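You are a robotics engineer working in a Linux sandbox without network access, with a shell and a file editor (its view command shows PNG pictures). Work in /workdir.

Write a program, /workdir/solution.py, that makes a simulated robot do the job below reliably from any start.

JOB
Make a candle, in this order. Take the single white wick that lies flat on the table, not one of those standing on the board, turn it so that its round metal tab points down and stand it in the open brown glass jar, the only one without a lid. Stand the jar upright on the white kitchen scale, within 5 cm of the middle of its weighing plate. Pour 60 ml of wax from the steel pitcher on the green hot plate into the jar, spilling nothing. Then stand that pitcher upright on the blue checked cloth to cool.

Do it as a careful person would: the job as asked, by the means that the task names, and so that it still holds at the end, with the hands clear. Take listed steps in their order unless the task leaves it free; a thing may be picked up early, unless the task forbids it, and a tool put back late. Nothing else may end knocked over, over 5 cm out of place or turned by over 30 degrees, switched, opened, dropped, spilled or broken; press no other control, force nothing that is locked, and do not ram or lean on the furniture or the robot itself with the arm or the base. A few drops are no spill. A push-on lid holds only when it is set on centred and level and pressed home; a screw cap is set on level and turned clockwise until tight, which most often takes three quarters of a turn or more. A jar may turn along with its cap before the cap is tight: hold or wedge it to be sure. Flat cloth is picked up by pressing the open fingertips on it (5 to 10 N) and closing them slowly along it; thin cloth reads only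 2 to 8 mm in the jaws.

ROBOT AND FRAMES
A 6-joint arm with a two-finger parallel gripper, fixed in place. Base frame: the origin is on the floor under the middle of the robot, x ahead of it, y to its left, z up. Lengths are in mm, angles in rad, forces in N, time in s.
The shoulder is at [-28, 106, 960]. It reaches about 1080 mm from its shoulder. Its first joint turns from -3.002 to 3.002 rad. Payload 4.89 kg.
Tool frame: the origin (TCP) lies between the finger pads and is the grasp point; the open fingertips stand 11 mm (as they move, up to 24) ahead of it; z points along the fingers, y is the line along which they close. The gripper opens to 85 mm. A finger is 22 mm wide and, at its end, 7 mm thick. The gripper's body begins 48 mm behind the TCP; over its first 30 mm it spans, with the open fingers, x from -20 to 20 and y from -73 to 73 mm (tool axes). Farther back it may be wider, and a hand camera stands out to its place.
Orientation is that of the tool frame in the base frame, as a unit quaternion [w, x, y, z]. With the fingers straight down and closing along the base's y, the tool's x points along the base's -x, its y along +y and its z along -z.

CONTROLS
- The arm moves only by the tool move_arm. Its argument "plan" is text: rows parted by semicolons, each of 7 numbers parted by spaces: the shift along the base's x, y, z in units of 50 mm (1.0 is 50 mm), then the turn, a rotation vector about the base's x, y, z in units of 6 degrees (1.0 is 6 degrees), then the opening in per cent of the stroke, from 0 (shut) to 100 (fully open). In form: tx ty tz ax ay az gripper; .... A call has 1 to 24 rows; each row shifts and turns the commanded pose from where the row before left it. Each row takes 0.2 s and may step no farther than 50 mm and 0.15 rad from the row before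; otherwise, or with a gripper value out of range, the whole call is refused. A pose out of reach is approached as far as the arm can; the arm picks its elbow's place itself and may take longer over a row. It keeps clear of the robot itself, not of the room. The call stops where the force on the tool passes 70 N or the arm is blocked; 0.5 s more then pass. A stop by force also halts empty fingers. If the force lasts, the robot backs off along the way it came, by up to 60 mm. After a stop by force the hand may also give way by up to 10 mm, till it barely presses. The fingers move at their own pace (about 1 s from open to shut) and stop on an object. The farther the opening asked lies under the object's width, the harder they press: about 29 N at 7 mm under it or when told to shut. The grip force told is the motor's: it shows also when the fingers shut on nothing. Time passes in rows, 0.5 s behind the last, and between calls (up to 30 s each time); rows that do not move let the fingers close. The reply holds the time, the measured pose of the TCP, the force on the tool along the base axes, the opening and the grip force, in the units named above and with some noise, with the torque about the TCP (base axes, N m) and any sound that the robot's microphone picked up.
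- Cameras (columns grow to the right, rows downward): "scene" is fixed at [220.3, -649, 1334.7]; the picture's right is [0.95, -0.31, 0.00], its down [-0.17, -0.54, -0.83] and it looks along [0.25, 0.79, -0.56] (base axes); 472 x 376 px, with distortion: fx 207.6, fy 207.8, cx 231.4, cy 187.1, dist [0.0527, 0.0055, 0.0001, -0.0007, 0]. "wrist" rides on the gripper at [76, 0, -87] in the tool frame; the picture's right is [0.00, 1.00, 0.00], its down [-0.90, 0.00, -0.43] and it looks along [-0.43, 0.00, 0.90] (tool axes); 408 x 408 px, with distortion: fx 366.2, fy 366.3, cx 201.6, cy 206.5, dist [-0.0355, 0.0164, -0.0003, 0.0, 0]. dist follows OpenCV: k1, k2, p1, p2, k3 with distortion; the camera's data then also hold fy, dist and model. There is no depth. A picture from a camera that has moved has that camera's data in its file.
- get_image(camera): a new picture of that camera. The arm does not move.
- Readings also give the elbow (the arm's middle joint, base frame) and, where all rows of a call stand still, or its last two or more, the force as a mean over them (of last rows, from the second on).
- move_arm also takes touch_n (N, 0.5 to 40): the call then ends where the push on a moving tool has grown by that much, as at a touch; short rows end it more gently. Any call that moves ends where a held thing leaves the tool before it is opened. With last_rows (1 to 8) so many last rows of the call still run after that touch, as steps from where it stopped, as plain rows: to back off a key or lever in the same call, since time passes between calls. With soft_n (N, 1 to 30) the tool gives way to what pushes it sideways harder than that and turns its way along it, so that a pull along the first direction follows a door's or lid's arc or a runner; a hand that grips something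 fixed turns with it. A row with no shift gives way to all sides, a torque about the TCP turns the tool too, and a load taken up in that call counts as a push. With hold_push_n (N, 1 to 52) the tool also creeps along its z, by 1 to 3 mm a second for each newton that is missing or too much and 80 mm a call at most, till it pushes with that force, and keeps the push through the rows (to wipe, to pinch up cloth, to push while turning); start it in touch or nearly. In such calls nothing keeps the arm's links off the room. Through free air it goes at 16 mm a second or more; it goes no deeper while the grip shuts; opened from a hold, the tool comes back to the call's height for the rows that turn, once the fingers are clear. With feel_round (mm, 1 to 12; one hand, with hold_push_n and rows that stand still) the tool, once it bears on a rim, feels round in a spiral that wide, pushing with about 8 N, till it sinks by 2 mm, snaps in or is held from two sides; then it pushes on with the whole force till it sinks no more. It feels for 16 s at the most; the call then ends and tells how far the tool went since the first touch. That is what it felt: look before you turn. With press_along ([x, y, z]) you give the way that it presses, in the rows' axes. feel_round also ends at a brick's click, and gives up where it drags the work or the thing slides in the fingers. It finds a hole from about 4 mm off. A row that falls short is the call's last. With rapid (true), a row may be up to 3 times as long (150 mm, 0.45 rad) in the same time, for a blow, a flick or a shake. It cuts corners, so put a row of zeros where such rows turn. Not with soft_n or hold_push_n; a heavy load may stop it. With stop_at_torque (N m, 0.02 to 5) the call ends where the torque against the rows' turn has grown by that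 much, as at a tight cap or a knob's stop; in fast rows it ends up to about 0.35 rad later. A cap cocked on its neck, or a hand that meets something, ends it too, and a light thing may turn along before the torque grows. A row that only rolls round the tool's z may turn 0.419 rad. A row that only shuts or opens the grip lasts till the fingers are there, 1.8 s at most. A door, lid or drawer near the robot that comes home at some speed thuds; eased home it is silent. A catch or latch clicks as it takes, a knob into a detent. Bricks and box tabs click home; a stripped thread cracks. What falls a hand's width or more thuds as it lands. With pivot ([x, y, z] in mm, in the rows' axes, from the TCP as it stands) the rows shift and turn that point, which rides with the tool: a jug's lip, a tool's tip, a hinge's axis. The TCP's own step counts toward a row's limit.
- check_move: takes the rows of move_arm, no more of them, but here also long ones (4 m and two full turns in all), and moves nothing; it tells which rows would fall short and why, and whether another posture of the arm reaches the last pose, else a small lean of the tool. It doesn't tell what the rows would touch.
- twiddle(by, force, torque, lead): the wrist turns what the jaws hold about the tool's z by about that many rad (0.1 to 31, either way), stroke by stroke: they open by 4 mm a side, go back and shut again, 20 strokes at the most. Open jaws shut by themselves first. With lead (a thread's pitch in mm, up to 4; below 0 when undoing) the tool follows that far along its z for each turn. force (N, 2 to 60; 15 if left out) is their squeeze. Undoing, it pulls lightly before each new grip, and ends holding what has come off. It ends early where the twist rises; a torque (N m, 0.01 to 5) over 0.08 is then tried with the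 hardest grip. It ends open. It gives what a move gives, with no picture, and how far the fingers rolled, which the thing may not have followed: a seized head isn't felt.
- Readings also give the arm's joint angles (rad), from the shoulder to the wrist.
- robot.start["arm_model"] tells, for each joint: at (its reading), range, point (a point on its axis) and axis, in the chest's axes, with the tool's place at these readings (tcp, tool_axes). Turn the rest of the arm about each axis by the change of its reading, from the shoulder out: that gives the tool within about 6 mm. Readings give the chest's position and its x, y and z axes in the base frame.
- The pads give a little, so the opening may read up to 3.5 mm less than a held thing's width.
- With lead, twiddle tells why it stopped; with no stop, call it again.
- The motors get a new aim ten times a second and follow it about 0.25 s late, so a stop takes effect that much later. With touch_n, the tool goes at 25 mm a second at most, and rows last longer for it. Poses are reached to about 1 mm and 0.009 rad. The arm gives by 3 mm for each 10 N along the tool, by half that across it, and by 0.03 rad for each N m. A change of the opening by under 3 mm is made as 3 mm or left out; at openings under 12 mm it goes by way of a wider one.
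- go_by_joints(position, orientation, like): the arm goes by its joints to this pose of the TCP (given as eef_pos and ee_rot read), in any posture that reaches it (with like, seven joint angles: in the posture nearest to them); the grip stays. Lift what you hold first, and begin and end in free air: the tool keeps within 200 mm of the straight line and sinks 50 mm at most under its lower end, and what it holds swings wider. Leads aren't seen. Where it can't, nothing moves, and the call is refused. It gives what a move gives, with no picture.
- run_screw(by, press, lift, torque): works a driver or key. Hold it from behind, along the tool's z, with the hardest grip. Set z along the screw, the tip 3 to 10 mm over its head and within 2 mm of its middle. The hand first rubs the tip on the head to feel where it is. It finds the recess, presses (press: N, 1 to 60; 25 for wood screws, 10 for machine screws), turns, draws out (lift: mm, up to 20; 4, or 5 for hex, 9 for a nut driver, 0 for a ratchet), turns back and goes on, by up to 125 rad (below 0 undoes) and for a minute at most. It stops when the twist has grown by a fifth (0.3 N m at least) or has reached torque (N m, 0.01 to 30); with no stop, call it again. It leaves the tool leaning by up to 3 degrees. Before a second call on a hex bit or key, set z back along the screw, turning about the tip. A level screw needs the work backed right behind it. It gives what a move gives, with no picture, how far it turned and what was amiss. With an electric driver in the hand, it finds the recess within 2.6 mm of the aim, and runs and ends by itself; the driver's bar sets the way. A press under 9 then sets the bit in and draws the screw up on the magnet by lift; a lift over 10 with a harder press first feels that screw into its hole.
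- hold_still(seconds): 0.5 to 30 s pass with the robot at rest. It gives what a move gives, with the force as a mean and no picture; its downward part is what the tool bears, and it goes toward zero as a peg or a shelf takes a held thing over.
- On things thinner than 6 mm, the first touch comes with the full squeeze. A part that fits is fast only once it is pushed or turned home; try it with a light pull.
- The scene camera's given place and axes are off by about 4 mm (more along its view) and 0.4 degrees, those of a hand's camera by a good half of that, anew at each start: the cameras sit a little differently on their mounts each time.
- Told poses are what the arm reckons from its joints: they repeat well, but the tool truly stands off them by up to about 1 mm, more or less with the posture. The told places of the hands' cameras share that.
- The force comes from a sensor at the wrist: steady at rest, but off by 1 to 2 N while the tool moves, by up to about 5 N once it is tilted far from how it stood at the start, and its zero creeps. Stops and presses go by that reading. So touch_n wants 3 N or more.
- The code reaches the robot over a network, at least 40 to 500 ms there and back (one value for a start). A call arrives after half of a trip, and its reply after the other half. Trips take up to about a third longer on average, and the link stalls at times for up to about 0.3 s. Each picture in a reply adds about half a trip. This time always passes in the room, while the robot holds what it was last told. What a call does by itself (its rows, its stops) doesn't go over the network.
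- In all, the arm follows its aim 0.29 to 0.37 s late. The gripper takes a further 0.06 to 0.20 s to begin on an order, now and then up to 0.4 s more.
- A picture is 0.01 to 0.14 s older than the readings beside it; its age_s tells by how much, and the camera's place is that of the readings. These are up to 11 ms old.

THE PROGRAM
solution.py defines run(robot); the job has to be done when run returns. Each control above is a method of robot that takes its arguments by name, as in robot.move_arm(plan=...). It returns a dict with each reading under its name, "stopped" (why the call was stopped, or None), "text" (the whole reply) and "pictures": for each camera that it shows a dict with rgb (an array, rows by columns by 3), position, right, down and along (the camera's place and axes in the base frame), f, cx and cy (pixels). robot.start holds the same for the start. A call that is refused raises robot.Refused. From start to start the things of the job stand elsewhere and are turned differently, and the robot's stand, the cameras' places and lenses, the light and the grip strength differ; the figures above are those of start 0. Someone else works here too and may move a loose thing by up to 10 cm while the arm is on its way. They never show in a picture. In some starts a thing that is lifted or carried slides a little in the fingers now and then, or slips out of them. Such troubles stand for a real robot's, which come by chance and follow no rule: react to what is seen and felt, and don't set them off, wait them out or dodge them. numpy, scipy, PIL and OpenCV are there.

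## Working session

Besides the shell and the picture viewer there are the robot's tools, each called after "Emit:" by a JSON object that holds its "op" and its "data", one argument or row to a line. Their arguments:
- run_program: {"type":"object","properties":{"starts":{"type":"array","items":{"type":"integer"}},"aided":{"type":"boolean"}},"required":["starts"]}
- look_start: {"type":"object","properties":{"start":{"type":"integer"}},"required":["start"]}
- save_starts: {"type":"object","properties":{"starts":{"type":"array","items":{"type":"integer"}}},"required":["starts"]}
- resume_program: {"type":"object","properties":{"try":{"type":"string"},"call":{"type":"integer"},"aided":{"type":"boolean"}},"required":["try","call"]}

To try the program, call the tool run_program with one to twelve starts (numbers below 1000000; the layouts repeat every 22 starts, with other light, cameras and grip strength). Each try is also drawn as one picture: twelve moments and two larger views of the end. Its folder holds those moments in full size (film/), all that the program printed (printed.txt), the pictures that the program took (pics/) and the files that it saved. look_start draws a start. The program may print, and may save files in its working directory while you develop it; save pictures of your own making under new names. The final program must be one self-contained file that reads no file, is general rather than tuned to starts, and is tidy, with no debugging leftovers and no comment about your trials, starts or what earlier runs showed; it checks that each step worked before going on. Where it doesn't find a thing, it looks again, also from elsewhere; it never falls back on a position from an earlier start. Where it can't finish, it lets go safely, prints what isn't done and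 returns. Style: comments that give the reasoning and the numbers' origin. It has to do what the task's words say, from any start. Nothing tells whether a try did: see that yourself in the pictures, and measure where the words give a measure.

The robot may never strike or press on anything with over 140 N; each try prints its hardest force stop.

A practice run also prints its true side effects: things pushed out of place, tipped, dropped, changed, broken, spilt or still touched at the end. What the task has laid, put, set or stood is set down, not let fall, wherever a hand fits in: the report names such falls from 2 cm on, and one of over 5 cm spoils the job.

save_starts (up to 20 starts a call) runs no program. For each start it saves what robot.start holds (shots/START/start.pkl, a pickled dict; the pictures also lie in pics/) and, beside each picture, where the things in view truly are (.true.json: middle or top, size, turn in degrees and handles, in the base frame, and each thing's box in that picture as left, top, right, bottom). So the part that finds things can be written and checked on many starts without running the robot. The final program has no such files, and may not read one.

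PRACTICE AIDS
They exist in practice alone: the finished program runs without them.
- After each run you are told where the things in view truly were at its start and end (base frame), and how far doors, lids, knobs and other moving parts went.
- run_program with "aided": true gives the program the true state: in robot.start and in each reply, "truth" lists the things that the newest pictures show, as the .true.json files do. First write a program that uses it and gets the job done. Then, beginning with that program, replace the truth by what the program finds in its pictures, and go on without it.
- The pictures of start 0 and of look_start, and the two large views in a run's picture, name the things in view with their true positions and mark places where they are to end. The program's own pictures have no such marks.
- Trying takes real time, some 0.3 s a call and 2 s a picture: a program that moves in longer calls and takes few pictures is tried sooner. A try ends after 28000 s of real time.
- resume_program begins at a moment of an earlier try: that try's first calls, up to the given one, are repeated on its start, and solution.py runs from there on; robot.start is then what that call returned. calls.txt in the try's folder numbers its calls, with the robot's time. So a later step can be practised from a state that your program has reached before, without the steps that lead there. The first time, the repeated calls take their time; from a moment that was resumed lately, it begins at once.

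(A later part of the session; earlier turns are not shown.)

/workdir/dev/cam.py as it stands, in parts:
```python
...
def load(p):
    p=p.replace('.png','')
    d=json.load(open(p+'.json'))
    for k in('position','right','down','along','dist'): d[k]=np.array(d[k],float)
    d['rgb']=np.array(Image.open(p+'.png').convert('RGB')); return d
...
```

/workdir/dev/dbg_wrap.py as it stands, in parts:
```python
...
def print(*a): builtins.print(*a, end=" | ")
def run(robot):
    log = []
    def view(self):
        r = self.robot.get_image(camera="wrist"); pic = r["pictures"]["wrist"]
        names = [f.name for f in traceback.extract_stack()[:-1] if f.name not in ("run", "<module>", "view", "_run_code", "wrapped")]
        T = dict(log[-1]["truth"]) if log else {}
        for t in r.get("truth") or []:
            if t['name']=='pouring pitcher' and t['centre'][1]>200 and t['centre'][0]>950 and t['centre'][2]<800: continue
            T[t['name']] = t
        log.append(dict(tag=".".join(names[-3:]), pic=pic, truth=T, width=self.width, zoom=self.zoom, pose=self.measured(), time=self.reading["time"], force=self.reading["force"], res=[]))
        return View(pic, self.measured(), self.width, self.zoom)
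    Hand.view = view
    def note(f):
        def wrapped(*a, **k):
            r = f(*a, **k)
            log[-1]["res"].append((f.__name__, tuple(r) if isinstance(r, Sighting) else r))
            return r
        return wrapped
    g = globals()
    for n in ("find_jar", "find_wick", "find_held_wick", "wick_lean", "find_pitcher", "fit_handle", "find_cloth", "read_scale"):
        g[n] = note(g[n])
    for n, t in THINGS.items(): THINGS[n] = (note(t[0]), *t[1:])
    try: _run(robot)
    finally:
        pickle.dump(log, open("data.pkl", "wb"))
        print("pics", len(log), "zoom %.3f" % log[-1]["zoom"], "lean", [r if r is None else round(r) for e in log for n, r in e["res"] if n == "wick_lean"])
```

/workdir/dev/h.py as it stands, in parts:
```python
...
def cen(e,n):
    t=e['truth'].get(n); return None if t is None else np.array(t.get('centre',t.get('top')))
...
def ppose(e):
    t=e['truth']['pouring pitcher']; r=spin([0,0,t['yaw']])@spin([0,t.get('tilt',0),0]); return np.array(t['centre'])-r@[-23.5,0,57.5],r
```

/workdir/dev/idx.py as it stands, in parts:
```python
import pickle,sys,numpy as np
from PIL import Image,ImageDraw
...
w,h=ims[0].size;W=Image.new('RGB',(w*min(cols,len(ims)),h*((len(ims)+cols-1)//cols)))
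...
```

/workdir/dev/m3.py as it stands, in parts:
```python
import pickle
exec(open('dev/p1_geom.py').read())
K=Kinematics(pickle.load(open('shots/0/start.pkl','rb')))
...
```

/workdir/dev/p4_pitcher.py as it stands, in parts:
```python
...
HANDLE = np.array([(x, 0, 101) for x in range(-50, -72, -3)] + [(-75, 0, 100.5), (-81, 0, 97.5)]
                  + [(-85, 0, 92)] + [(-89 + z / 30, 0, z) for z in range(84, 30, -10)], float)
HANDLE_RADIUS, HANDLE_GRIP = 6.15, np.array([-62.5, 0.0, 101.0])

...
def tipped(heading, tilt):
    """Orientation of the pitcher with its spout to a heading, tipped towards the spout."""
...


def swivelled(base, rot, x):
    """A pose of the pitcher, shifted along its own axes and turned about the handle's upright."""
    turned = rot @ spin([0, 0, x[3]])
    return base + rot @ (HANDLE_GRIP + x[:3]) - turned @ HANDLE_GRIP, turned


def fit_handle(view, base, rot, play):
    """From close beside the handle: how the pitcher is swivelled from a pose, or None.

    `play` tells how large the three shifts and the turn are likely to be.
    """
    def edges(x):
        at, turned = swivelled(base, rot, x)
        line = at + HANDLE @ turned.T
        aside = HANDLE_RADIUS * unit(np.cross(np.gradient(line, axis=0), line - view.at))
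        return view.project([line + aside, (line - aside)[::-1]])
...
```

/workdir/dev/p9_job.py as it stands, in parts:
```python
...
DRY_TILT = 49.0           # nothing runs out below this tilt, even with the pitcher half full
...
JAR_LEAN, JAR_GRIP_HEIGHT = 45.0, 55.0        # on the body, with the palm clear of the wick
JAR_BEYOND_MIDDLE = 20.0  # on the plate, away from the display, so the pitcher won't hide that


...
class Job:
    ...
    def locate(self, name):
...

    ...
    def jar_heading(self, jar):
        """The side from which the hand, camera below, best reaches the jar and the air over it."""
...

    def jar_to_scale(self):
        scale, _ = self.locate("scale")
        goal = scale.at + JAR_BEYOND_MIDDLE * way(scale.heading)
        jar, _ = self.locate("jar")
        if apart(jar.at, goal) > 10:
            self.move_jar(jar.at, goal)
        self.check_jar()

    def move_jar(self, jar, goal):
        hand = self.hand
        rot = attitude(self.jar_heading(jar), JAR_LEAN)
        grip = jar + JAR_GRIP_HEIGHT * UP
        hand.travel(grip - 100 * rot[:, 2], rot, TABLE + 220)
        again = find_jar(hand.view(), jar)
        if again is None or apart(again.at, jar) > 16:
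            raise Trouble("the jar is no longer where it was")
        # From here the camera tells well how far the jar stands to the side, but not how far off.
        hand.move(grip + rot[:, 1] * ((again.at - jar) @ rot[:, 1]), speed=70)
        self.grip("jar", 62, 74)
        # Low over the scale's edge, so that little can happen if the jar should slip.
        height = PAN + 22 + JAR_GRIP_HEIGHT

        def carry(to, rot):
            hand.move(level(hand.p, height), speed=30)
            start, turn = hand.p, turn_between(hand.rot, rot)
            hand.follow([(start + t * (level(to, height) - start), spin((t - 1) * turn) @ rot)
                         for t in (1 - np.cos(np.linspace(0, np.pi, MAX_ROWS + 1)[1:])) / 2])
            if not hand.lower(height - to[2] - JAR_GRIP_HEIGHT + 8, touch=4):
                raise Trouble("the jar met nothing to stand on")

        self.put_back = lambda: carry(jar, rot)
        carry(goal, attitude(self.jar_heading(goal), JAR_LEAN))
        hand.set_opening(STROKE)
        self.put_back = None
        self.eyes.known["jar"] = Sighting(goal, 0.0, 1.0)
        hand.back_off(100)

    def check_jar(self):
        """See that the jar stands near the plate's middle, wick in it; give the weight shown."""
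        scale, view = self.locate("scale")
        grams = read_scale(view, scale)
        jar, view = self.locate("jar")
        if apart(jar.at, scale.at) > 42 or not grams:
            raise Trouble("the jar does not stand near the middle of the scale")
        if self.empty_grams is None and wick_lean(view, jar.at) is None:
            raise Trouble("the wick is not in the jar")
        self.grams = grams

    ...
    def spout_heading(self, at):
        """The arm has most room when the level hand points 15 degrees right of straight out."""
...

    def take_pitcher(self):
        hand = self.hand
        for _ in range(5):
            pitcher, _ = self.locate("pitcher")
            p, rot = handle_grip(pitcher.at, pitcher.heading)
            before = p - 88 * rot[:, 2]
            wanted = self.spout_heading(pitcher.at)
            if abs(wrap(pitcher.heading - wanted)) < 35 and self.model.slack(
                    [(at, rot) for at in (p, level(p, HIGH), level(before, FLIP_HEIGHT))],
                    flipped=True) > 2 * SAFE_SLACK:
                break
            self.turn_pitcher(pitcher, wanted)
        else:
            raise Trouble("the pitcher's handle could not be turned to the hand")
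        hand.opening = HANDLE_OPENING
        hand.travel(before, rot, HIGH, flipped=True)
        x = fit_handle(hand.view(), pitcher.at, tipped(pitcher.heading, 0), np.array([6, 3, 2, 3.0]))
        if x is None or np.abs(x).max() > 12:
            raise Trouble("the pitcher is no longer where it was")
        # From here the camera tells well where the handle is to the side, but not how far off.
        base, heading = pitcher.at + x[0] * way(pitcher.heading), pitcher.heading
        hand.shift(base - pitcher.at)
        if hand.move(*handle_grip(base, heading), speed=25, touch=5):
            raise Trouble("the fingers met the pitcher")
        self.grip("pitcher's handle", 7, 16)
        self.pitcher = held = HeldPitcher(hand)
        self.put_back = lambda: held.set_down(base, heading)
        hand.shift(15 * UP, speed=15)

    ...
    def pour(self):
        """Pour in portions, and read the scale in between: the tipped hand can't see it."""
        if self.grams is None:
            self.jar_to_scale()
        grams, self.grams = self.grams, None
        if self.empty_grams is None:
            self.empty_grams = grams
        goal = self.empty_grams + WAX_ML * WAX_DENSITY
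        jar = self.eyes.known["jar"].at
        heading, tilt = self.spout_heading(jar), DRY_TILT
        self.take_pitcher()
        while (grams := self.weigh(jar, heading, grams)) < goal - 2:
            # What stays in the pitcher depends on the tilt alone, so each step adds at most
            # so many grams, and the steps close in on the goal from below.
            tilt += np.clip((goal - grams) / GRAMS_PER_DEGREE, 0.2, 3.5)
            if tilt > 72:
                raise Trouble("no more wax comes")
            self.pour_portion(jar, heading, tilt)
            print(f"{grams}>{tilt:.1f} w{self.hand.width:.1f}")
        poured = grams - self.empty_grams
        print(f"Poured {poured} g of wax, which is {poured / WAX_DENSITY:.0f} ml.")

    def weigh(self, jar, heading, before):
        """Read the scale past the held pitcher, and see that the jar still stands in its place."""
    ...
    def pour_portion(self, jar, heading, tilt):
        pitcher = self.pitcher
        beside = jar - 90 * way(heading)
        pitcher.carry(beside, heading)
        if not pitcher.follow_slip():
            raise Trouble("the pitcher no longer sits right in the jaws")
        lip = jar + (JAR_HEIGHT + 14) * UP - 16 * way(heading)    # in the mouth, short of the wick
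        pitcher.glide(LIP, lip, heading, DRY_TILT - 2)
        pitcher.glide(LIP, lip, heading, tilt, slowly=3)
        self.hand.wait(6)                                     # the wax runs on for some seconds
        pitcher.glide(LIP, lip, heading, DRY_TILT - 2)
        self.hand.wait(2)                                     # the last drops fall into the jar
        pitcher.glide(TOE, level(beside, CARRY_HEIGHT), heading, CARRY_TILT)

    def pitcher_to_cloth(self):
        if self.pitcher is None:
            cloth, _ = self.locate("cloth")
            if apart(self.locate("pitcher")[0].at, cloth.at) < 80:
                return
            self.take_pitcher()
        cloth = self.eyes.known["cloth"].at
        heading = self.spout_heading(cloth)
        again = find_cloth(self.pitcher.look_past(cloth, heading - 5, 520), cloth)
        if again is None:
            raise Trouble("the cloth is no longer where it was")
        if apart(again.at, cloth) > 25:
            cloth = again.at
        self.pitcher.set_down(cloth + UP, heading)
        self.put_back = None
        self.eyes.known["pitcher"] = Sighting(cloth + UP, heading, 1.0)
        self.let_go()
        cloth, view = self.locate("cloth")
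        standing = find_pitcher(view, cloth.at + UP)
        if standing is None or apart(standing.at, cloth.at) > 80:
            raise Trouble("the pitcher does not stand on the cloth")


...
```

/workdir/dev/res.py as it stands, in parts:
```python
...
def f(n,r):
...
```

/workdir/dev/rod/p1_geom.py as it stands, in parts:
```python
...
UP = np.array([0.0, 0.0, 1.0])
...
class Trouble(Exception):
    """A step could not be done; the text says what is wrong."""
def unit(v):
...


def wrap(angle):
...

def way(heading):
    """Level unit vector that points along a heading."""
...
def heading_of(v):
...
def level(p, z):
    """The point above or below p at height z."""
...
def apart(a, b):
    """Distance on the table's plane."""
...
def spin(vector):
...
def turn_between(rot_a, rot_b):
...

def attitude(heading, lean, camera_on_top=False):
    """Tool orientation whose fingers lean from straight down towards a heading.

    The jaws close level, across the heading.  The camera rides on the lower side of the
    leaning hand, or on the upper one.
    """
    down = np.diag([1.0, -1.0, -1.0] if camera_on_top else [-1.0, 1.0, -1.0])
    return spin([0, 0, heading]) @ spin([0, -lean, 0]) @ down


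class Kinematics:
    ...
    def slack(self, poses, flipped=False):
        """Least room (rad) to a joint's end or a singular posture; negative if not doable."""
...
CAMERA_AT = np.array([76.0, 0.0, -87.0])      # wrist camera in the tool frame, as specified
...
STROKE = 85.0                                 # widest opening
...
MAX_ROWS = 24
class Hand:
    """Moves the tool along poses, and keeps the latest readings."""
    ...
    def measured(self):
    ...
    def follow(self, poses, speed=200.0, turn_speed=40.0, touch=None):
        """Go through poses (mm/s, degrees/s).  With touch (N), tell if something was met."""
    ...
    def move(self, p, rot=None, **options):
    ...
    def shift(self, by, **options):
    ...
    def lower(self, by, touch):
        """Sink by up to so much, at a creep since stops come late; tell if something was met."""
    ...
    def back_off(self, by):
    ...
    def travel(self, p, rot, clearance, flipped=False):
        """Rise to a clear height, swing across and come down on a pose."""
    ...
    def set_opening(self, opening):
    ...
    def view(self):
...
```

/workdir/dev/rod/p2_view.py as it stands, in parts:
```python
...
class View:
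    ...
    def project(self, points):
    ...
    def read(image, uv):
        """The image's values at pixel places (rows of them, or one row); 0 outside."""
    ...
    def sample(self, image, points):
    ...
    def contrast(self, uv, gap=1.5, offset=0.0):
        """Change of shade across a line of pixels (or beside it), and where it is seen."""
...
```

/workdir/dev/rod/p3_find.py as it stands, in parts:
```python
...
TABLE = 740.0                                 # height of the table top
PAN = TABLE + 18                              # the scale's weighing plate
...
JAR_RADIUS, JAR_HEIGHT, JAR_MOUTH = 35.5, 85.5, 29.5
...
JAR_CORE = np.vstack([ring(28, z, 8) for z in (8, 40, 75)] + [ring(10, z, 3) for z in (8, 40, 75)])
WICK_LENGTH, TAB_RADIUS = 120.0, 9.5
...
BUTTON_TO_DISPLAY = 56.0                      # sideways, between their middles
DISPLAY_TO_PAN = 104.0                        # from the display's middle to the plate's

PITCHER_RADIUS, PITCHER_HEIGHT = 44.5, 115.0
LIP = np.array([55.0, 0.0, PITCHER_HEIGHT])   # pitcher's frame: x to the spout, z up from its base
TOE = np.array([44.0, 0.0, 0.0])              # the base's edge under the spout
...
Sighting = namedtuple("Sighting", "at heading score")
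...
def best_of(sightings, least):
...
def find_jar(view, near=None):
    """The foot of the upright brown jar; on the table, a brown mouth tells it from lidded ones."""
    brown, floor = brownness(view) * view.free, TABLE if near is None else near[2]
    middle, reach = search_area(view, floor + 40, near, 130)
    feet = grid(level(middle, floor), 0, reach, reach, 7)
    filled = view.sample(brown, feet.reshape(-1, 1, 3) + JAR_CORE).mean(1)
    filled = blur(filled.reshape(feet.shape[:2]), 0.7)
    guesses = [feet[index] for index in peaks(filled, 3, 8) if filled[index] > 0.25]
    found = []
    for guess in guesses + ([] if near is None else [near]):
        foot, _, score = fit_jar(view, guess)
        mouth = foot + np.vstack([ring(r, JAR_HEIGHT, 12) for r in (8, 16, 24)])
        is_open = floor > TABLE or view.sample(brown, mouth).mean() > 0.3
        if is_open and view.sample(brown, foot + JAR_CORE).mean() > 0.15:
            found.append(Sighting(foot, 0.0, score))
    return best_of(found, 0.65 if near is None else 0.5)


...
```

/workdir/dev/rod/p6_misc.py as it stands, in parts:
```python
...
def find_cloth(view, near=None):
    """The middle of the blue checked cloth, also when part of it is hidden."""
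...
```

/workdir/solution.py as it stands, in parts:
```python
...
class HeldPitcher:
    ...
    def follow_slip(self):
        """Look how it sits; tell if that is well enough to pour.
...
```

View /workdir/pics/m.png

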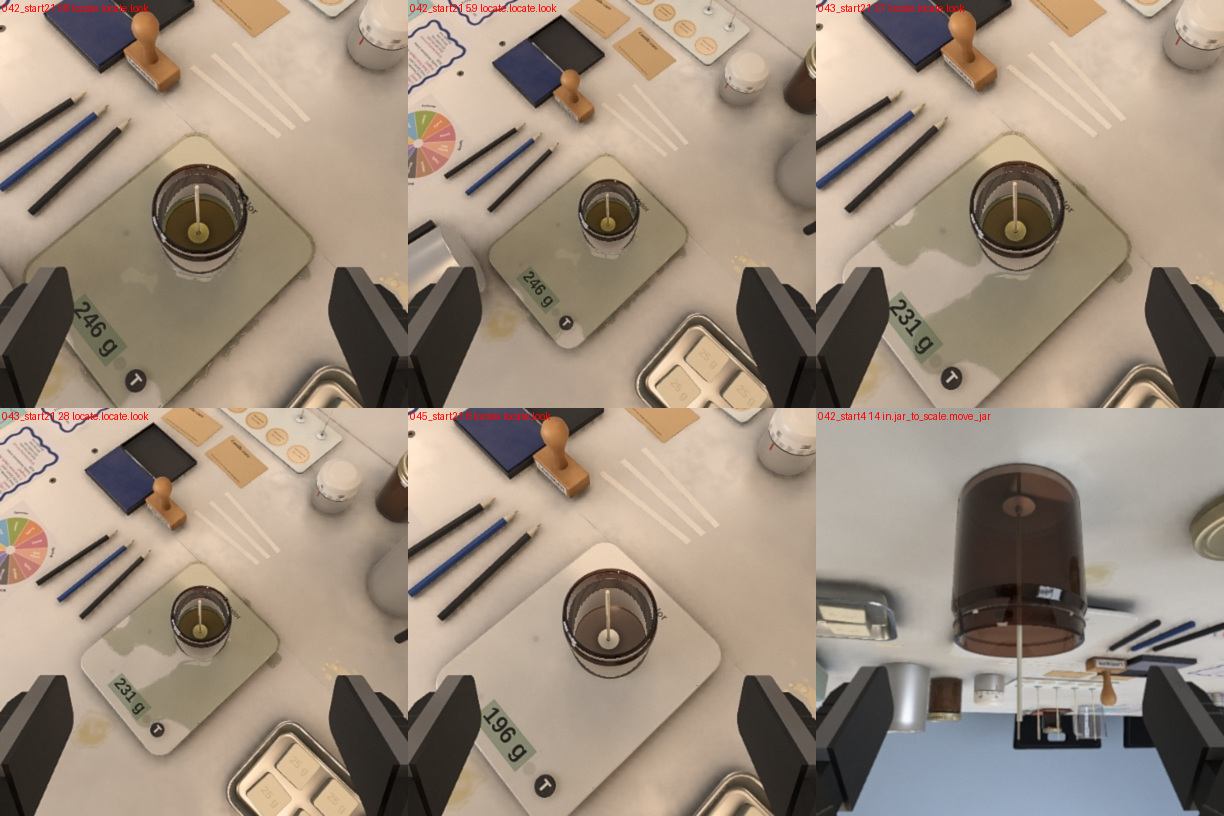

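```bash
cd /workdir; mkdir -p dev/v45; cp dev/p*.py dev/v45/; cat > dev/p8_hold.py <<'E'


# ---------------------------------------------------------------------------------------------
# The pitcher in the hand
# ---------------------------------------------------------------------------------------------

HANDLE_OPENING = 40.0
HANDLE_DEPTH = 17.0       # the bar lies this far behind the TCP, in the crook of the fingers
CARRY_TILT = 25.0         # nearer to how it would hang, and the camera then looks down past it
CARRY_HEIGHT = PAN + WICK_LENGTH + 25         # of its toe: over the wick and the spare pitcher


def handle_grip(base, rot):
    """Tool pose on the handle's top bar, with one finger over it and one through the handle.

    The level hand comes from the pitcher's right, so that a roll of the wrist pours.  Taken so
    deep, the bar makes the fingertips curl shut round it: it hangs in a cage, not on friction.
    """
    tool = rot @ tipped(0, -90) @ attitude(-90, 90, True)
    return base + rot @ TOP_BAR + HANDLE_DEPTH * tool[:, 2], tool


class HeldPitcher:
    """Moves the pitcher by points of its own."""

    def __init__(self, hand):
        self.hand = hand

    def state(self, point):
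        """Where a point of the pitcher is now, then the spout's heading and the tilt."""
        p, tool = handle_grip(np.zeros(3), np.eye(3))
        rot = self.hand.rot @ tool.T
        heading = heading_of(np.cross(rot[:, 1], UP))
        return (self.hand.p + rot @ (point - p), heading,
                np.degrees(np.arctan2(rot[:, 2] @ way(heading), rot[2, 2])))

    @staticmethod
    def tool_pose(point, at, heading, tilt):
        rot = tipped(heading, tilt)
        return handle_grip(at - rot @ point, rot)

    def glide(self, point, at, heading, tilt, slowly=1):
        """Bring a point to a place, starting and ending softly so that the wax doesn't slosh."""
        if self.hand.width < 5:
            raise Trouble("the pitcher has left the jaws")
        self.hand.p, self.hand.rot = self.hand.measured()     # under load, small errors add up
        start, old_heading, old_tilt = self.state(point)
        turn, tip = wrap(heading - old_heading), tilt - old_tilt
        rows = int(np.clip(max(np.linalg.norm(at - start) / 12, abs(turn) / 2, abs(tip) / 1.5)
                           * slowly, 4, MAX_ROWS))
        path = [self.tool_pose(point, start + t * (at - start), old_heading + t * turn,
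                               old_tilt + t * tip) for t in eased(rows)]
        if self.hand.model.slack(path, flipped=True) < 0:
            raise Trouble("the pitcher's way lies out of reach")
        self.hand.follow(path, speed=240)

    def carry(self, toe, heading):
        """Carry it above the other things, till its toe is over a place."""
        start, old_heading, _ = self.state(TOE)
        if start[2] < CARRY_HEIGHT - 5:
            self.glide(TOE, level(start, CARRY_HEIGHT), old_heading, CARRY_TILT)
        self.glide(TOE, level(toe, CARRY_HEIGHT), heading, CARRY_TILT)

    def look_past(self, target, heading, distance):
        """A picture with a place in its upper right quarter, clear of the handle and the fingers."""
        p, tool = self.tool_pose(TOE, np.zeros(3), heading, CARRY_TILT)
        toe = target - p - tool @ (CAMERA_AT + distance * unit(np.array([-0.3, 0.46, 0.96])))
        self.carry(toe, heading)
        self.glide(TOE, toe, heading, CARRY_TILT)
        return self.hand.view()

    def set_down(self, base, heading):
        """Stand it on a place, feeling for the surface, and draw the finger out of the handle."""
        self.carry(base + TOE[0] * way(heading), heading)
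        # Its weight tips it 6 degrees forward in the cage; the hand leans back by half of that.
        self.glide(TOP_BAR, base + tipped(heading, 0) @ TOP_BAR + 18 * UP, heading, -3, slowly=1.5)
        if not self.hand.lower(32, touch=4):
            raise Trouble("the pitcher met nothing to stand on")
        self.hand.set_opening(HANDLE_OPENING)
        self.hand.move(level(self.hand.p, base[2] + TOP_BAR[2]), speed=25)    # clear of both jaws
        self.hand.back_off(70 + HANDLE_DEPTH)
E
python - <<'E'
def sub(f,*pairs):
    s=open(f).read()
    for a,b in pairs:
        assert s.count(a)==1,(f,a,s.count(a))
        s=s.replace(a,b)
    open(f,'w').write(s)
sub('dev/p1_geom.py',('''def attitude(heading''','''def eased(count):
    """Shares of a way, up to 1, for so many steps that begin and end softly."""
    return (1 - np.cos(np.linspace(0, np.pi, count + 1)[1:])) / 2


def attitude(heading'''))
sub('dev/p4_pitcher.py',
("HANDLE_RADIUS, HANDLE_GRIP = 6.15, np.array([-62.5, 0.0, 101.0])","HANDLE_RADIUS = 6.15\nTOP_BAR = np.array([-62.5, 0.0, 101.0])       # halfway between the wall and the handle's upright"),
('''def swivelled(base, rot, x):
    """A pose of the pitcher, shifted along its own axes and turned about the handle's upright."""
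    turned = rot @ spin([0, 0, x[3]])
    return base + rot @ (HANDLE_GRIP + x[:3]) - turned @ HANDLE_GRIP, turned


def fit_handle(view, base, rot, play):
    """From close beside the handle: how the pitcher is swivelled from a pose, or None.

    `play` tells how large the three shifts and the turn are likely to be.
    """
    def edges(x):
        at, turned = swivelled(base, rot, x)
        line = at + HANDLE @ turned.T
''','''def fit_handle(view, base, heading):
    """From close beside it: the handle's shift along the pitcher's axes and its turn, or None."""
    play = np.array([6, 3, 2, 3.0])                       # how large these are likely to be

    def edges(x):
        line = TOP_BAR + x[:3] + (HANDLE - TOP_BAR) @ tipped(x[3], 0).T
        line = base + line @ tipped(heading, 0).T
'''))
sub('dev/p3_find.py',
('''        is_open = floor > TABLE or view.sample(brown, mouth).mean() > 0.3
        if is_open and view.sample(brown, foot + JAR_CORE).mean() > 0.15:
            found.append(Sighting(foot, 0.0, score))
    return best_of(found, 0.65 if near is None else 0.5)
''','''        # On the scale the outline has to do, since wax turns the glass olive.
        if floor > TABLE or (view.sample(brown, mouth).mean() > 0.3
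                             and view.sample(brown, foot + JAR_CORE).mean() > 0.15):
            found.append(Sighting(foot, 0.0, score))
    return best_of(found, 0.65 if near is None else 0.5)


def jar_sink(view, foot):
    """From close beside it: how far under a place the jar's bottom edge shows, or None."""
    facing, sinks = heading_of(view.at - foot), np.arange(-10, 15, 0.5)
    edge = foot + UP + [(JAR_RADIUS - 1) * way(facing + a) for a in range(60, -61, -5)]
    change, seen = view.contrast(view.project(edge - sinks[:, None, None] * UP), 2.5)
    scores = (np.tanh(change / 0.35) * seen).mean(1)
    return sinks[scores.argmax()] if scores.max() > 0.45 else None
'''),
('''DISPLAY_TO_PAN = 104.0                        # from the display's middle to the plate's
''','''DISPLAY_TO_PAN = 104.0                        # from the display's middle to the plate's
SCALE_BODY = np.array([[-128, -85], [92, 85]])        # its corners, from the plate's middle
'''))
s=open('dev/p9_job.py').read()
a=s.index("    def jar_to_scale(self):"); b=s.index("    def check_jar(self):")
s=s[:a]+'''    def jar_to_scale(self):
        for _ in range(6):
            scale, _ = self.locate("scale")
            jar, _ = self.locate("jar")
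            if apart(jar.at, scale.at) < 30 or self.move_jar(jar.at, scale):
                break
        self.check_jar()

    def take_jar(self, jar):
        hand = self.hand
        rot = attitude(self.jar_heading(jar), JAR_LEAN)
        grip = jar + JAR_GRIP_HEIGHT * UP
        hand.travel(grip - 100 * rot[:, 2], rot, TABLE + 220)
        again = find_jar(hand.view(), jar)
        if again is None or apart(again.at, jar) > 16:
            raise Trouble("the jar is no longer where it was")
        # From here the camera tells well how far the jar stands to the side, but not how far off.
        hand.move(grip + rot[:, 1] * ((again.at - jar) @ rot[:, 1]), speed=70)
        self.grip("jar", 62, 74)
        self.put_back = self.set_jar_down

    def set_jar_down(self):
        hand = self.hand
        if not hand.lower(hand.p[2] - TABLE - JAR_GRIP_HEIGHT + 8, touch=4):
            raise Trouble("the jar met nothing to stand on")
        self.eyes.known["jar"] = Sighting(level(hand.p, TABLE), 0.0, 1.0)
        self.put_back = None
        hand.set_opening(STROKE)
        hand.back_off(100)

    def move_jar(self, jar, scale):
        """Carry it to the scale; tell if it got there.

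        Smooth glass may slide in the jaws and would then hit the scale's edge.  So it goes low
        and in short steps up to that edge, and is set down for a new grip if it has begun to sink.
        """
        hand = self.hand
        self.take_jar(jar)
        goal = scale.at + JAR_BEYOND_MIDDLE * way(scale.heading)
        start, rot = level(hand.p, PAN + JAR_CLEARANCE + JAR_GRIP_HEIGHT), hand.rot
        turn = turn_between(rot, attitude(self.jar_heading(goal), JAR_LEAN))

        def pose(t):
            return start + t * level(goal - start, 0), spin(t * turn) @ rot

        def gap(t):
            at = (spin([0, 0, -scale.heading]) @ (pose(t)[0] - scale.at))[:2]
            return np.linalg.norm(at - np.clip(at, *SCALE_BODY)) - JAR_RADIUS

        def sink():
            return jar_sink(hand.view(), hand.p - JAR_GRIP_HEIGHT * UP)

        edge = max((t for t in np.linspace(0, 1, 100) if gap(t) > 12), default=0.0)
        seat = sink()
        for t in np.linspace(0, edge, int(np.ceil(edge * apart(start, goal) / 45)) + 1):
            hand.move(*pose(t), speed=45)
            if seat is not None and ((now := sink()) is None or now > seat + 3):
                self.set_jar_down()
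                return False
        hand.follow([pose(edge + t * (1 - edge)) for t in eased(14)])
        self.set_jar_down()
        return True

'''+s[b:]
open('dev/p9_job.py','w').write(s)
sub('dev/p9_job.py',
('''JAR_BEYOND_MIDDLE = 20.0  # on the plate, away from the display, so the pitcher won't hide that
''','''JAR_BEYOND_MIDDLE = 15.0  # on the plate, away from the display, so that the jar won't hide that
JAR_CLEARANCE = 10.0      # it is carried so far above the scale, which also clears lid and tray
'''),
('''        if apart(jar.at, scale.at) > 42 or not grams:
            raise Trouble("the jar does not stand near the middle of the scale")
''','''        # A jar on its side fits the upright outline by two thirds at best.
        if apart(jar.at, scale.at) > 42 or jar.score < 0.72 or not grams:
            raise Trouble("the jar does not stand near the middle of the scale")
'''),
('''            p, rot = handle_grip(pitcher.at, pitcher.heading)
            before = p - 88 * rot[:, 2]
''','''            p, rot = handle_grip(pitcher.at, tipped(pitcher.heading, 0))
            before = p - (70 + HANDLE_DEPTH) * rot[:, 2]
'''),
("fit_handle(hand.view(), pitcher.at, tipped(pitcher.heading, 0), np.array([6, 3, 2, 3.0]))","fit_handle(hand.view(), pitcher.at, pitcher.heading)"),
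('''        base, heading = pitcher.at + x[0] * way(pitcher.heading), pitcher.heading
        hand.shift(base - pitcher.at)
        if hand.move(*handle_grip(base, heading), speed=25, touch=5):
''','''        aside = x[0] * way(pitcher.heading)
        hand.shift(aside)
        if hand.move(p + aside, speed=25, touch=5):
'''),
("held.set_down(base, heading)","held.set_down(pitcher.at + aside, pitcher.heading)"),
('''        heading, tilt = self.spout_heading(jar), DRY_TILT
        self.take_pitcher()
        while (grams := self.weigh(jar, heading, grams)) < goal - 2:
''','''        heading, tilt, limit = self.spout_heading(jar), DRY_TILT, 75.0
        self.locate("cloth")                                  # while the hand is still free
        self.take_pitcher()
        grams = self.weigh(jar, heading, grams)
        while grams < goal - 2:
'''),
('''            if tilt > 72:
                raise Trouble("no more wax comes")
            self.pour_portion(jar, heading, tilt)
            print(f"{grams}>{tilt:.1f} w{self.hand.width:.1f}")
''','''            if tilt > limit:
                raise Trouble("no more wax reaches the jar")
            self.pour_portion(jar, heading, tilt)
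            before, grams = grams, self.weigh(jar, heading, grams)
            if grams > before + 2:
                limit = tilt + 7                              # from now on each step has to add some
'''),
('''        if not pitcher.follow_slip():
            raise Trouble("the pitcher no longer sits right in the jaws")
''',''),
('''        heading = self.spout_heading(cloth)
        again = find_cloth(self.pitcher.look_past(cloth, heading - 5, 520), cloth)
        if again is None:
            raise Trouble("the cloth is no longer where it was")
        if apart(again.at, cloth) > 25:
            cloth = again.at
''','''        heading = self.spout_heading(cloth)
'''))
sub('dev/dbg_wrap.py',
('"find_cloth", "read_scale"):','"find_cloth", "read_scale", "jar_sink"):'),
('''    def note(f):''','''    _wait = Hand.wait
    def dwell(self, s):
        _wait(self, s)
        if s == 6 and robot.start.get("truth"): self.view()
    Hand.wait = dwell
    _pp = Job.pour_portion
    def pp(self, jar, heading, tilt):
        print("%s>%.1f w%.1f" % ([r for e in log for n, r in e["res"] if n == "read_scale"][-1], tilt, self.hand.width)); _pp(self, jar, heading, tilt)
    Job.pour_portion = pp
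    def note(f):'''),
('''"lean", [''','''"sink", [r if r is None else float(r) for e in log for n, r in e["res"] if n == "jar_sink"], "lean", ['''))
E
sh dev/build.sh dbg_wrap.py
```

```text
1474 ../solution.py
```

Emit:
{"op": "run_program", "data": {
  "starts": [4,22],
  "aided": true
}}

```text
start 4: the program ran to its end; ended at 361 s after 164 calls; force stops 0; side effects: none; picture: runs/046_start4/film.png
truly, at the start (base frame, mm): waxed wick middle [545.0, 106.0, 745.0], turned -90.0 degrees; candle jar middle [583.0, 405.0, 783.0], turned 79.0 degrees; kitchen scale pan top [828.0, 490.0, 758.0], turned -90.0 degrees; pouring pitcher middle [1059.0, 86.0, 871.0], turned 82.0 degrees; cleaning cloth middle [750.0, -237.0, 741.0], its own corners [[615.0, -115.0, 741.0], [629.0, -371.0, 741.0], [884.0, -360.0, 741.0], [873.0, -101.0, 742.0]], 100% lying open; teaspoon middle [710.0, -20.0, 747.0], turned -80.0 degrees; petal bowl middle [820.0, -10.0, 768.0], turned -90.0 degrees; soy wax block middle [778.0, 172.0, 751.0], turned -84.0 degrees
truly, at the end (base frame, mm): candle jar middle [842.0, 490.0, 801.0], turned 93.0 degrees; kitchen scale pan top [828.0, 490.0, 758.0], turned -90.0 degrees; pouring pitcher middle [740.0, -250.0, 798.0], turned 56.0 degrees; cleaning cloth middle [750.0, -237.0, 741.0], its own corners [[615.0, -115.0, 741.0], [629.0, -371.0, 741.0], [884.0, -360.0, 741.0], [873.0, -101.0, 742.0]], 100% lying open; teaspoon middle [710.0, -20.0, 747.0], turned -80.0 degrees; petal bowl middle [820.0, -10.0, 768.0], turned -90.0 degrees
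truly, parts that move: kitchen scale tare button slides from 0 (shut) to 2 (open) mm: -0 at the start, -0 to -0 on the way, -0 at the end; heat dial turns from 0 (shut) to 150 (open) degrees: 0 at the start, 0 to 0 on the way, 0 at the end; dial turns from 0 (shut) to 355 (open) degrees: 0 at the start, 0 to 0 on the way, 0 at the end
196>52.5 w9.6 | 221>54.8 w9.6 | 244>55.2 w9.6 | Poured 58 g of wax, which is 66 ml. | The candle is made. | pics 38 zoom 1.010 sink [3.0, None, 3.0, 3.0, 3.0, 3.5] lean [2, 0] |

start 22: the program ran to its end; ended at 325 s after 134 calls; force stops 0; side effects: none; picture: runs/046_start22/film.png
truly, at the start (base frame, mm): waxed wick middle [545.0, 6.0, 745.0], turned -90.0 degrees; candle jar middle [622.0, 293.0, 783.0], turned -77.0 degrees; kitchen scale pan top [828.0, 390.0, 758.0], turned -90.0 degrees; pouring pitcher middle [1051.0, -19.0, 871.0], turned -17.0 degrees; cleaning cloth middle [750.0, -337.0, 741.0], its own corners [[615.0, -215.0, 741.0], [629.0, -471.0, 741.0], [884.0, -460.0, 741.0], [873.0, -201.0, 742.0]], 100% lying open
truly, at the end (base frame, mm): candle jar middle [846.0, 392.0, 801.0], turned -48.0 degrees; kitchen scale pan top [828.0, 390.0, 758.0], turned -90.0 degrees; pouring pitcher middle [734.0, -356.0, 798.0], turned 46.0 degrees; cleaning cloth middle [750.0, -337.0, 741.0], its own corners [[615.0, -215.0, 741.0], [629.0, -470.0, 741.0], [884.0, -460.0, 741.0], [873.0, -201.0, 742.0]], 100% lying open; teaspoon middle [710.0, -120.0, 747.0], turned -80.0 degrees; petal bowl middle [820.0, -110.0, 768.0], turned -90.0 degrees; spray bottle trigger middle [1042.0, -455.0, 965.0], turned to -0.0 degrees (shut 0.0, open 20.0)
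truly, parts that move: kitchen scale tare button slides from 0 (shut) to 2 (open) mm: -0 at the start, -0 to -0 on the way, -0 at the end; heat dial turns from 0 (shut) to 150 (open) degrees: 0 at the start, 0 to 0 on the way, 0 at the end; spray bottle trigger turns from 0 (shut) to 20 (open) degrees: -0 at the start, -0 to -0 on the way, -0 at the end; dial turns from 0 (shut) to 355 (open) degrees: 0 at the start, 0 to 0 on the way, 0 at the end
196>52.5 w10.5 | 236>53.6 w10.5 | Poured 52 g of wax, which is 59 ml. | The candle is made. | pics 30 zoom 1.028 sink [-1.0, -1.0, -1.0] lean [0, 0] |
```

```bash
cd /workdir; cat > dev/rel.py <<'E'
exec(open('/workdir/dev/h.py').read())
# pitcher's centre in the tool frame, yaw and tilt against the tool's, for each picture while held
for d in sys.argv[1:]:
    L=pickle.load(open('/workdir/runs/'+d+'/data.pkl','rb')); print(d)
    for k,e in enumerate(L):
        if not 7<e['width']<20: continue
        p,tool=e['pose']; t=e['truth']['pouring pitcher']; R=tool@(tipped(0,-90)@attitude(-90,90,True)).T
        b,r=ppose(e); jar=cen(e,'candle jar'); lip=spin([0,0,-t['yaw']])@(b+r@LIP-jar-[0,0,43])
        print(k,e['tag'][-9:],'t%.0f w%.1f'%(e['time'],e['width']),(tool.T@(np.array(t['centre'])-p)).round(),'yaw %.0f tilt %.1f %+.1f'%(t['yaw']-heading_of(R[:,0]),t['tilt'],t['tilt']-np.degrees(np.arccos(R[2,2]))),'lip %s'%lip.round() if 'dwell' in e['tag'] else '',[r for n,r in e['res'] if n=='read_scale'])
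E
python dev/rel.py 046_start4 046_start22; python dev/res.py 046_start4 14-25 "candle jar"; python dev/idx.py 4 0.8 046_start4:15,16,20,23 046_start22:15,16,17,25
```

```text
046_start4
29 look_past t196 w9.6 [-37.  43. -20.] yaw -0 tilt 28.0 +3.3  [196]
30 ion.dwell t218 w9.6 [-37.  44. -20.] yaw -1 tilt 55.0 +2.4 lip [-19.  -2.  11.] []
31 look_past t234 w9.6 [-37.  44. -20.] yaw -0 tilt 28.0 +3.0  [221]
32 look_past t242 w9.6 [-37.  44. -21.] yaw -1 tilt 28.0 +2.9  [221]
33 ion.dwell t265 w9.6 [-37.  43. -21.] yaw -1 tilt 58.0 +3.4 lip [-19.   0.  10.] []
34 look_past t281 w9.6 [-37.  44. -21.] yaw -1 tilt 28.0 +3.1  [244]
35 ion.dwell t305 w9.6 [-37.  44. -21.] yaw -1 tilt 58.0 +2.5 lip [-19.   0.  11.] []
36 look_past t321 w9.6 [-37.  44. -21.] yaw -1 tilt 28.0 +2.8  [254]
046_start22
24 look_past t201 w10.5 [-37.  46. -19.] yaw -4 tilt 31.0 +6.2  [196]
25 ion.dwell t224 w10.5 [-36.  46. -19.] yaw -6 tilt 58.0 +5.3 lip [-26. -10.   6.] []
26 look_past t242 w10.5 [-35.  46. -19.] yaw -4 tilt 30.0 +5.3  [236]
27 ion.dwell t266 w10.5 [-36.  47. -19.] yaw -6 tilt 59.0 +5.4 lip [-27. -11.   5.] []
28 look_past t283 w10.5 [-36.  46. -19.] yaw -3 tilt 30.0 +5.2  [248]
14 c54 to_scale.move_jar.take_jar t95 w84.9 [518. 383. 865.] jar [583. 403. 740.] h0 s0.78 ([583.0, 405.0, 783.0], 79.0, 0)
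15 c57 jar_to_scale.move_jar.sink t100 w69.3 [585. 404. 795.] ink 3.0 ([584.0, 403.0, 783.0], 78.0, 0)
16 c59 jar_to_scale.move_jar.sink t102 w68.1 [586. 404. 822.] ink None ([585.0, 404.0, 785.0], 78.0, 0)
17 c66 locate.locate.look t115 w85.2 [782. 438. 987.] scale 0; scale None; scale None; scale None; scale [831. 492. 758.] h0 s0.87 ([585.0, 404.0, 783.0], 78.0, 0)
18 c70 locate.locate.look t120 w85.2 [526. 358. 957.] jar [587. 404. 740.] h0 s0.92 ([585.0, 404.0, 783.0], 78.0, 0)
19 c74 to_scale.move_jar.take_jar t128 w85.2 [519. 383. 865.] jar [585. 402. 740.] h0 s0.80 ([585.0, 404.0, 783.0], 78.0, 0)
20 c77 jar_to_scale.move_jar.sink t134 w69.3 [587. 404. 795.] ink 3.0 ([585.0, 403.0, 783.0], 78.0, 0)
21 c79 jar_to_scale.move_jar.sink t135 w69.3 [587. 404. 823.] ink 3.0 ([586.0, 403.0, 811.0], 78.0, 0)
22 c81 jar_to_scale.move_jar.sink t137 w69.3 [621. 414. 823.] ink 3.0 ([619.0, 414.0, 810.0], 79.0, 0)
23 c83 jar_to_scale.move_jar.sink t139 w69.3 [655. 426. 823.] ink 3.5 ([653.0, 426.0, 810.0], 82.0, 0)
24 c90 locate.locate.look t155 w84.9 [783. 438. 988.] scale 196; scale None; scale None; scale None; scale [832. 491. 758.] h-0 s0.83; scale 196 ([842.0, 490.0, 801.0], 93.0, 0)
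25 c92 locate.locate.look t157 w84.9 [795. 436. 976.] jar [844. 491. 758.] h0 s0.91; lean 0.0 ([842.0, 490.0, 801.0], 93.0, 0)
```

View /workdir/pics/m.png

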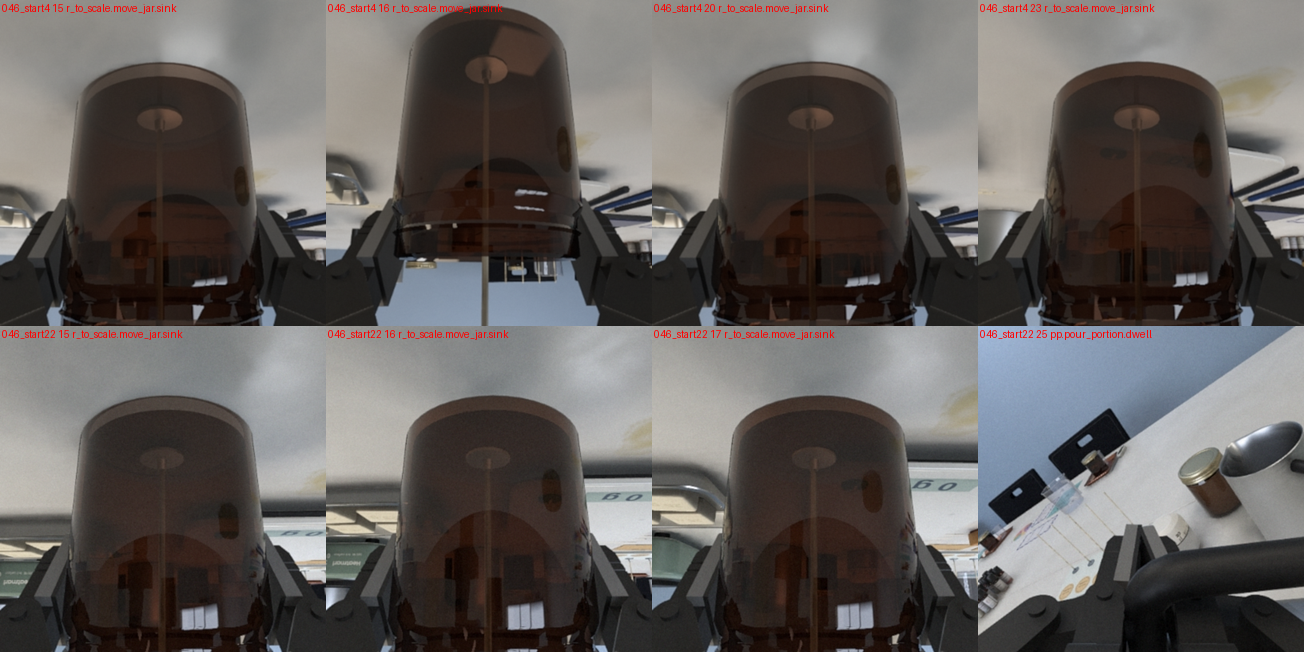

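```bash
cd /workdir; python dev/res.py 046_start4 26-37 | cut -c1-150; python dev/res.py 046_start22 18-29 | cut -c1-150; python dev/res.py 035_start14 0-16 wick | cut -c1-170;  python dev/idx.py 4 0.8 035_start14:0,1,2,3,4,5,6,7; cat runs/035_start14/printed.txt | cut -c1-400
```

```text
26 c95 locate.locate.look t163 w84.9 [ 656. -227. 1137.] cloth [ 757. -233.  740.] h0 s0.91
27 c97 locate.locate.look t167 w84.9 [1001.   84. 1060.] pitcher [1064.  110.  814.] h82 s0.80
28 c101 _as_main.pour.take_pitcher t175 w40.5 [987.  57. 915.] andle [-0.8 -0.9 -0.4  0.7]
29 c109 pour.weigh.look_past t196 w9.6 [482. 505. 913.] scale 196; jar [853. 491. 758.] h0 s0.92
30 c115 pp.pour_portion.dwell t218 w9.6 [889. 401. 942.] 
31 c121 pour.weigh.look_past t234 w9.6 [481. 504. 912.] scale 221; jar [858. 492. 758.] h0 s0.92
32 c125 pour.weigh.look_past t242 w9.6 [465. 501. 922.] scale 221; jar [858. 492. 758.] h0 s0.92
33 c131 pp.pour_portion.dwell t265 w9.6 [888. 405. 945.] 
34 c137 pour.weigh.look_past t281 w9.6 [482. 504. 912.] scale 244; jar [856. 491. 758.] h0 s0.92
35 c143 pp.pour_portion.dwell t305 w9.6 [888. 406. 946.] 
36 c149 pour.weigh.look_past t321 w9.6 [482. 504. 913.] scale 254; jar [855. 491. 758.] h0 s0.92
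37 c164 locate.locate.look t360 w85.2 [ 689. -158. 1137.] cloth [ 757. -233.  740.] h0 s0.56; pitcher [ 756. -231.  741.] h56 s0.70
18 c63 locate.locate.look t121 w85.0 [778. 345. 988.] scale 196; scale None; scale None; scale None; scale [831. 388. 758.] h-0 s0.81; scale 196
19 c65 locate.locate.look t124 w85.0 [791. 343. 976.] jar [846. 389. 758.] h0 s0.92; lean 0.0
20 c68 locate.locate.look t131 w85.0 [ 652. -320. 1137.] cloth [ 752. -339.  740.] h0 s0.87
21 c70 locate.locate.look t135 w85.0 [1007.  -45. 1060.] pitcher [1073.  -29.  814.] h-18 s0.66
22 c83 locate.locate.look t167 w84.7 [ 991.   37. 1059.] pitcher [1048.   -0.  814.] h70 s0.71
23 c87 _as_main.pour.take_pitcher t178 w40.2 [961. -34. 915.] andle [ 4.7 -1.4 -3.   0.9]
24 c95 pour.weigh.look_past t201 w10.5 [483. 424. 913.] scale 196; jar [841. 396. 758.] h0 s0.85
25 c101 pp.pour_portion.dwell t224 w10.5 [882. 295. 942.] 
26 c107 pour.weigh.look_past t242 w10.5 [483. 426. 912.] scale 236; jar [846. 397. 758.] h0 s0.87
27 c113 pp.pour_portion.dwell t266 w10.5 [882. 297. 944.] 
28 c119 pour.weigh.look_past t283 w10.5 [483. 425. 913.] scale 248; jar [846. 397. 758.] h0 s0.86
29 c134 locate.locate.look t324 w85.0 [ 695. -254. 1137.] cloth [ 752. -334.  740.] h0 s0.54; pitcher [ 748. -337.  741.] h47 s0.63
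0 c2 locate.survey.look t3 w85.2 [ 621.  -29. 1099.] wick None; jar None; scale None; scale None; scale None; scale None; scale None; hot_plate None; pitcher None; cloth 
1 c4 locate.survey.look t12 w85.2 [ 645.  236. 1129.] wick None; jar None; scale None; scale None; scale None; scale None; scale None; hot_plate None; pitcher None; cloth
2 c6 locate.survey.look t24 w85.2 [ 780.  326. 1169.] wick None; jar None; scale None; scale None; scale None; scale None; scale None; hot_plate None; pitcher None; cloth
3 c8 locate.survey.look t35 w85.2 [ 950.  -70. 1163.] wick None; jar None; scale None; scale None; scale None; scale None; scale None; hot_plate None; pitcher None; cloth
4 c10 locate.survey.look t46 w85.2 [ 785. -362. 1189.] wick [ 660. -348.  745.] h-88 s0.03; jar None; scale None; scale None; scale None; scale None; scale None; hot_plat
5 c12 locate.survey.look t55 w85.2 [ 526. -325. 1129.] jar None; scale None; scale None; scale None; scale None; scale None; hot_plate None; pitcher None ([445.0, 106.0, 
6 c14 locate.survey.look t60 w85.2 [ 810.   -8. 1129.] jar None; scale None; scale None; scale None; scale None; scale None; hot_plate None; pitcher None ([445.0, 106.0, 
7 c16 locate.survey.look t65 w85.2 [ 472.   73. 1009.] jar None; scale None; scale None; scale None; scale None; scale None; hot_plate None; pitcher None ([445.0, 106.0, 
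8 c18 locate.survey.look t69 w85.2 [ 453.  354. 1079.] jar [434. 341. 740.] h0 s0.84; scale None; scale None; scale None; scale None; scale None; hot_plate None; pitcher 
9 c20 locate.locate.look t72 w85.2 [378. 291. 958.] jar [435. 343. 740.] h0 s0.77 ([445.0, 106.0, 745.0], -90.0, 94)
10 c23 stand_wick.survey.look t78 w85.2 [ 693.  521. 1129.] scale 0; scale None; scale None; scale None; scale [733. 491. 758.] h-1 s0.68; hot_plate None; pitcher None ([
11 c25 stand_wick.survey.look t83 w85.2 [ 980.  172. 1141.] hot_plate [979. 117. 814.] h0 s0.45; pitcher [1007.  143.  814.] h59 s0.68; pitcher [1007.  143.  814.] h59 s0
12 c28 locate.locate.look t90 w85.2 [ 631. -340.  895.] wick None ([445.0, 106.0, 745.0], -90.0, 94)
13 c31 locate.locate.look t95 w85.2 [ 630. -340. 1044.] wick [ 583. -309.  745.] h-88 s0.05 ([445.0, 106.0, 745.0], -90.0, 94)
14 c33 locate.locate.look t98 w85.2 [ 557. -293.  895.] wick None ([445.0, 106.0, 745.0], -90.0, 94)
15 c36 locate.locate.look t103 w85.2 [ 557. -293. 1045.] wick None ([445.0, 106.0, 745.0], -90.0, 94)
16 c38 locate.survey.look t108 w85.2 [ 935. -273. 1140.] wick None ([445.0, 106.0, 745.0], -90.0, 94)
Trouble (stand the wick in the jar): the wick could not be made out | Trouble (stand the wick in the jar): not found: wick | Trouble (stand the wick in the jar): not found: wick | Not done: stand the wick in the jar; stand the jar on the scale; pour 60 ml of wax; stand the pitcher on the cloth | pics 83 zoom 1.015 lean [] | 
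```

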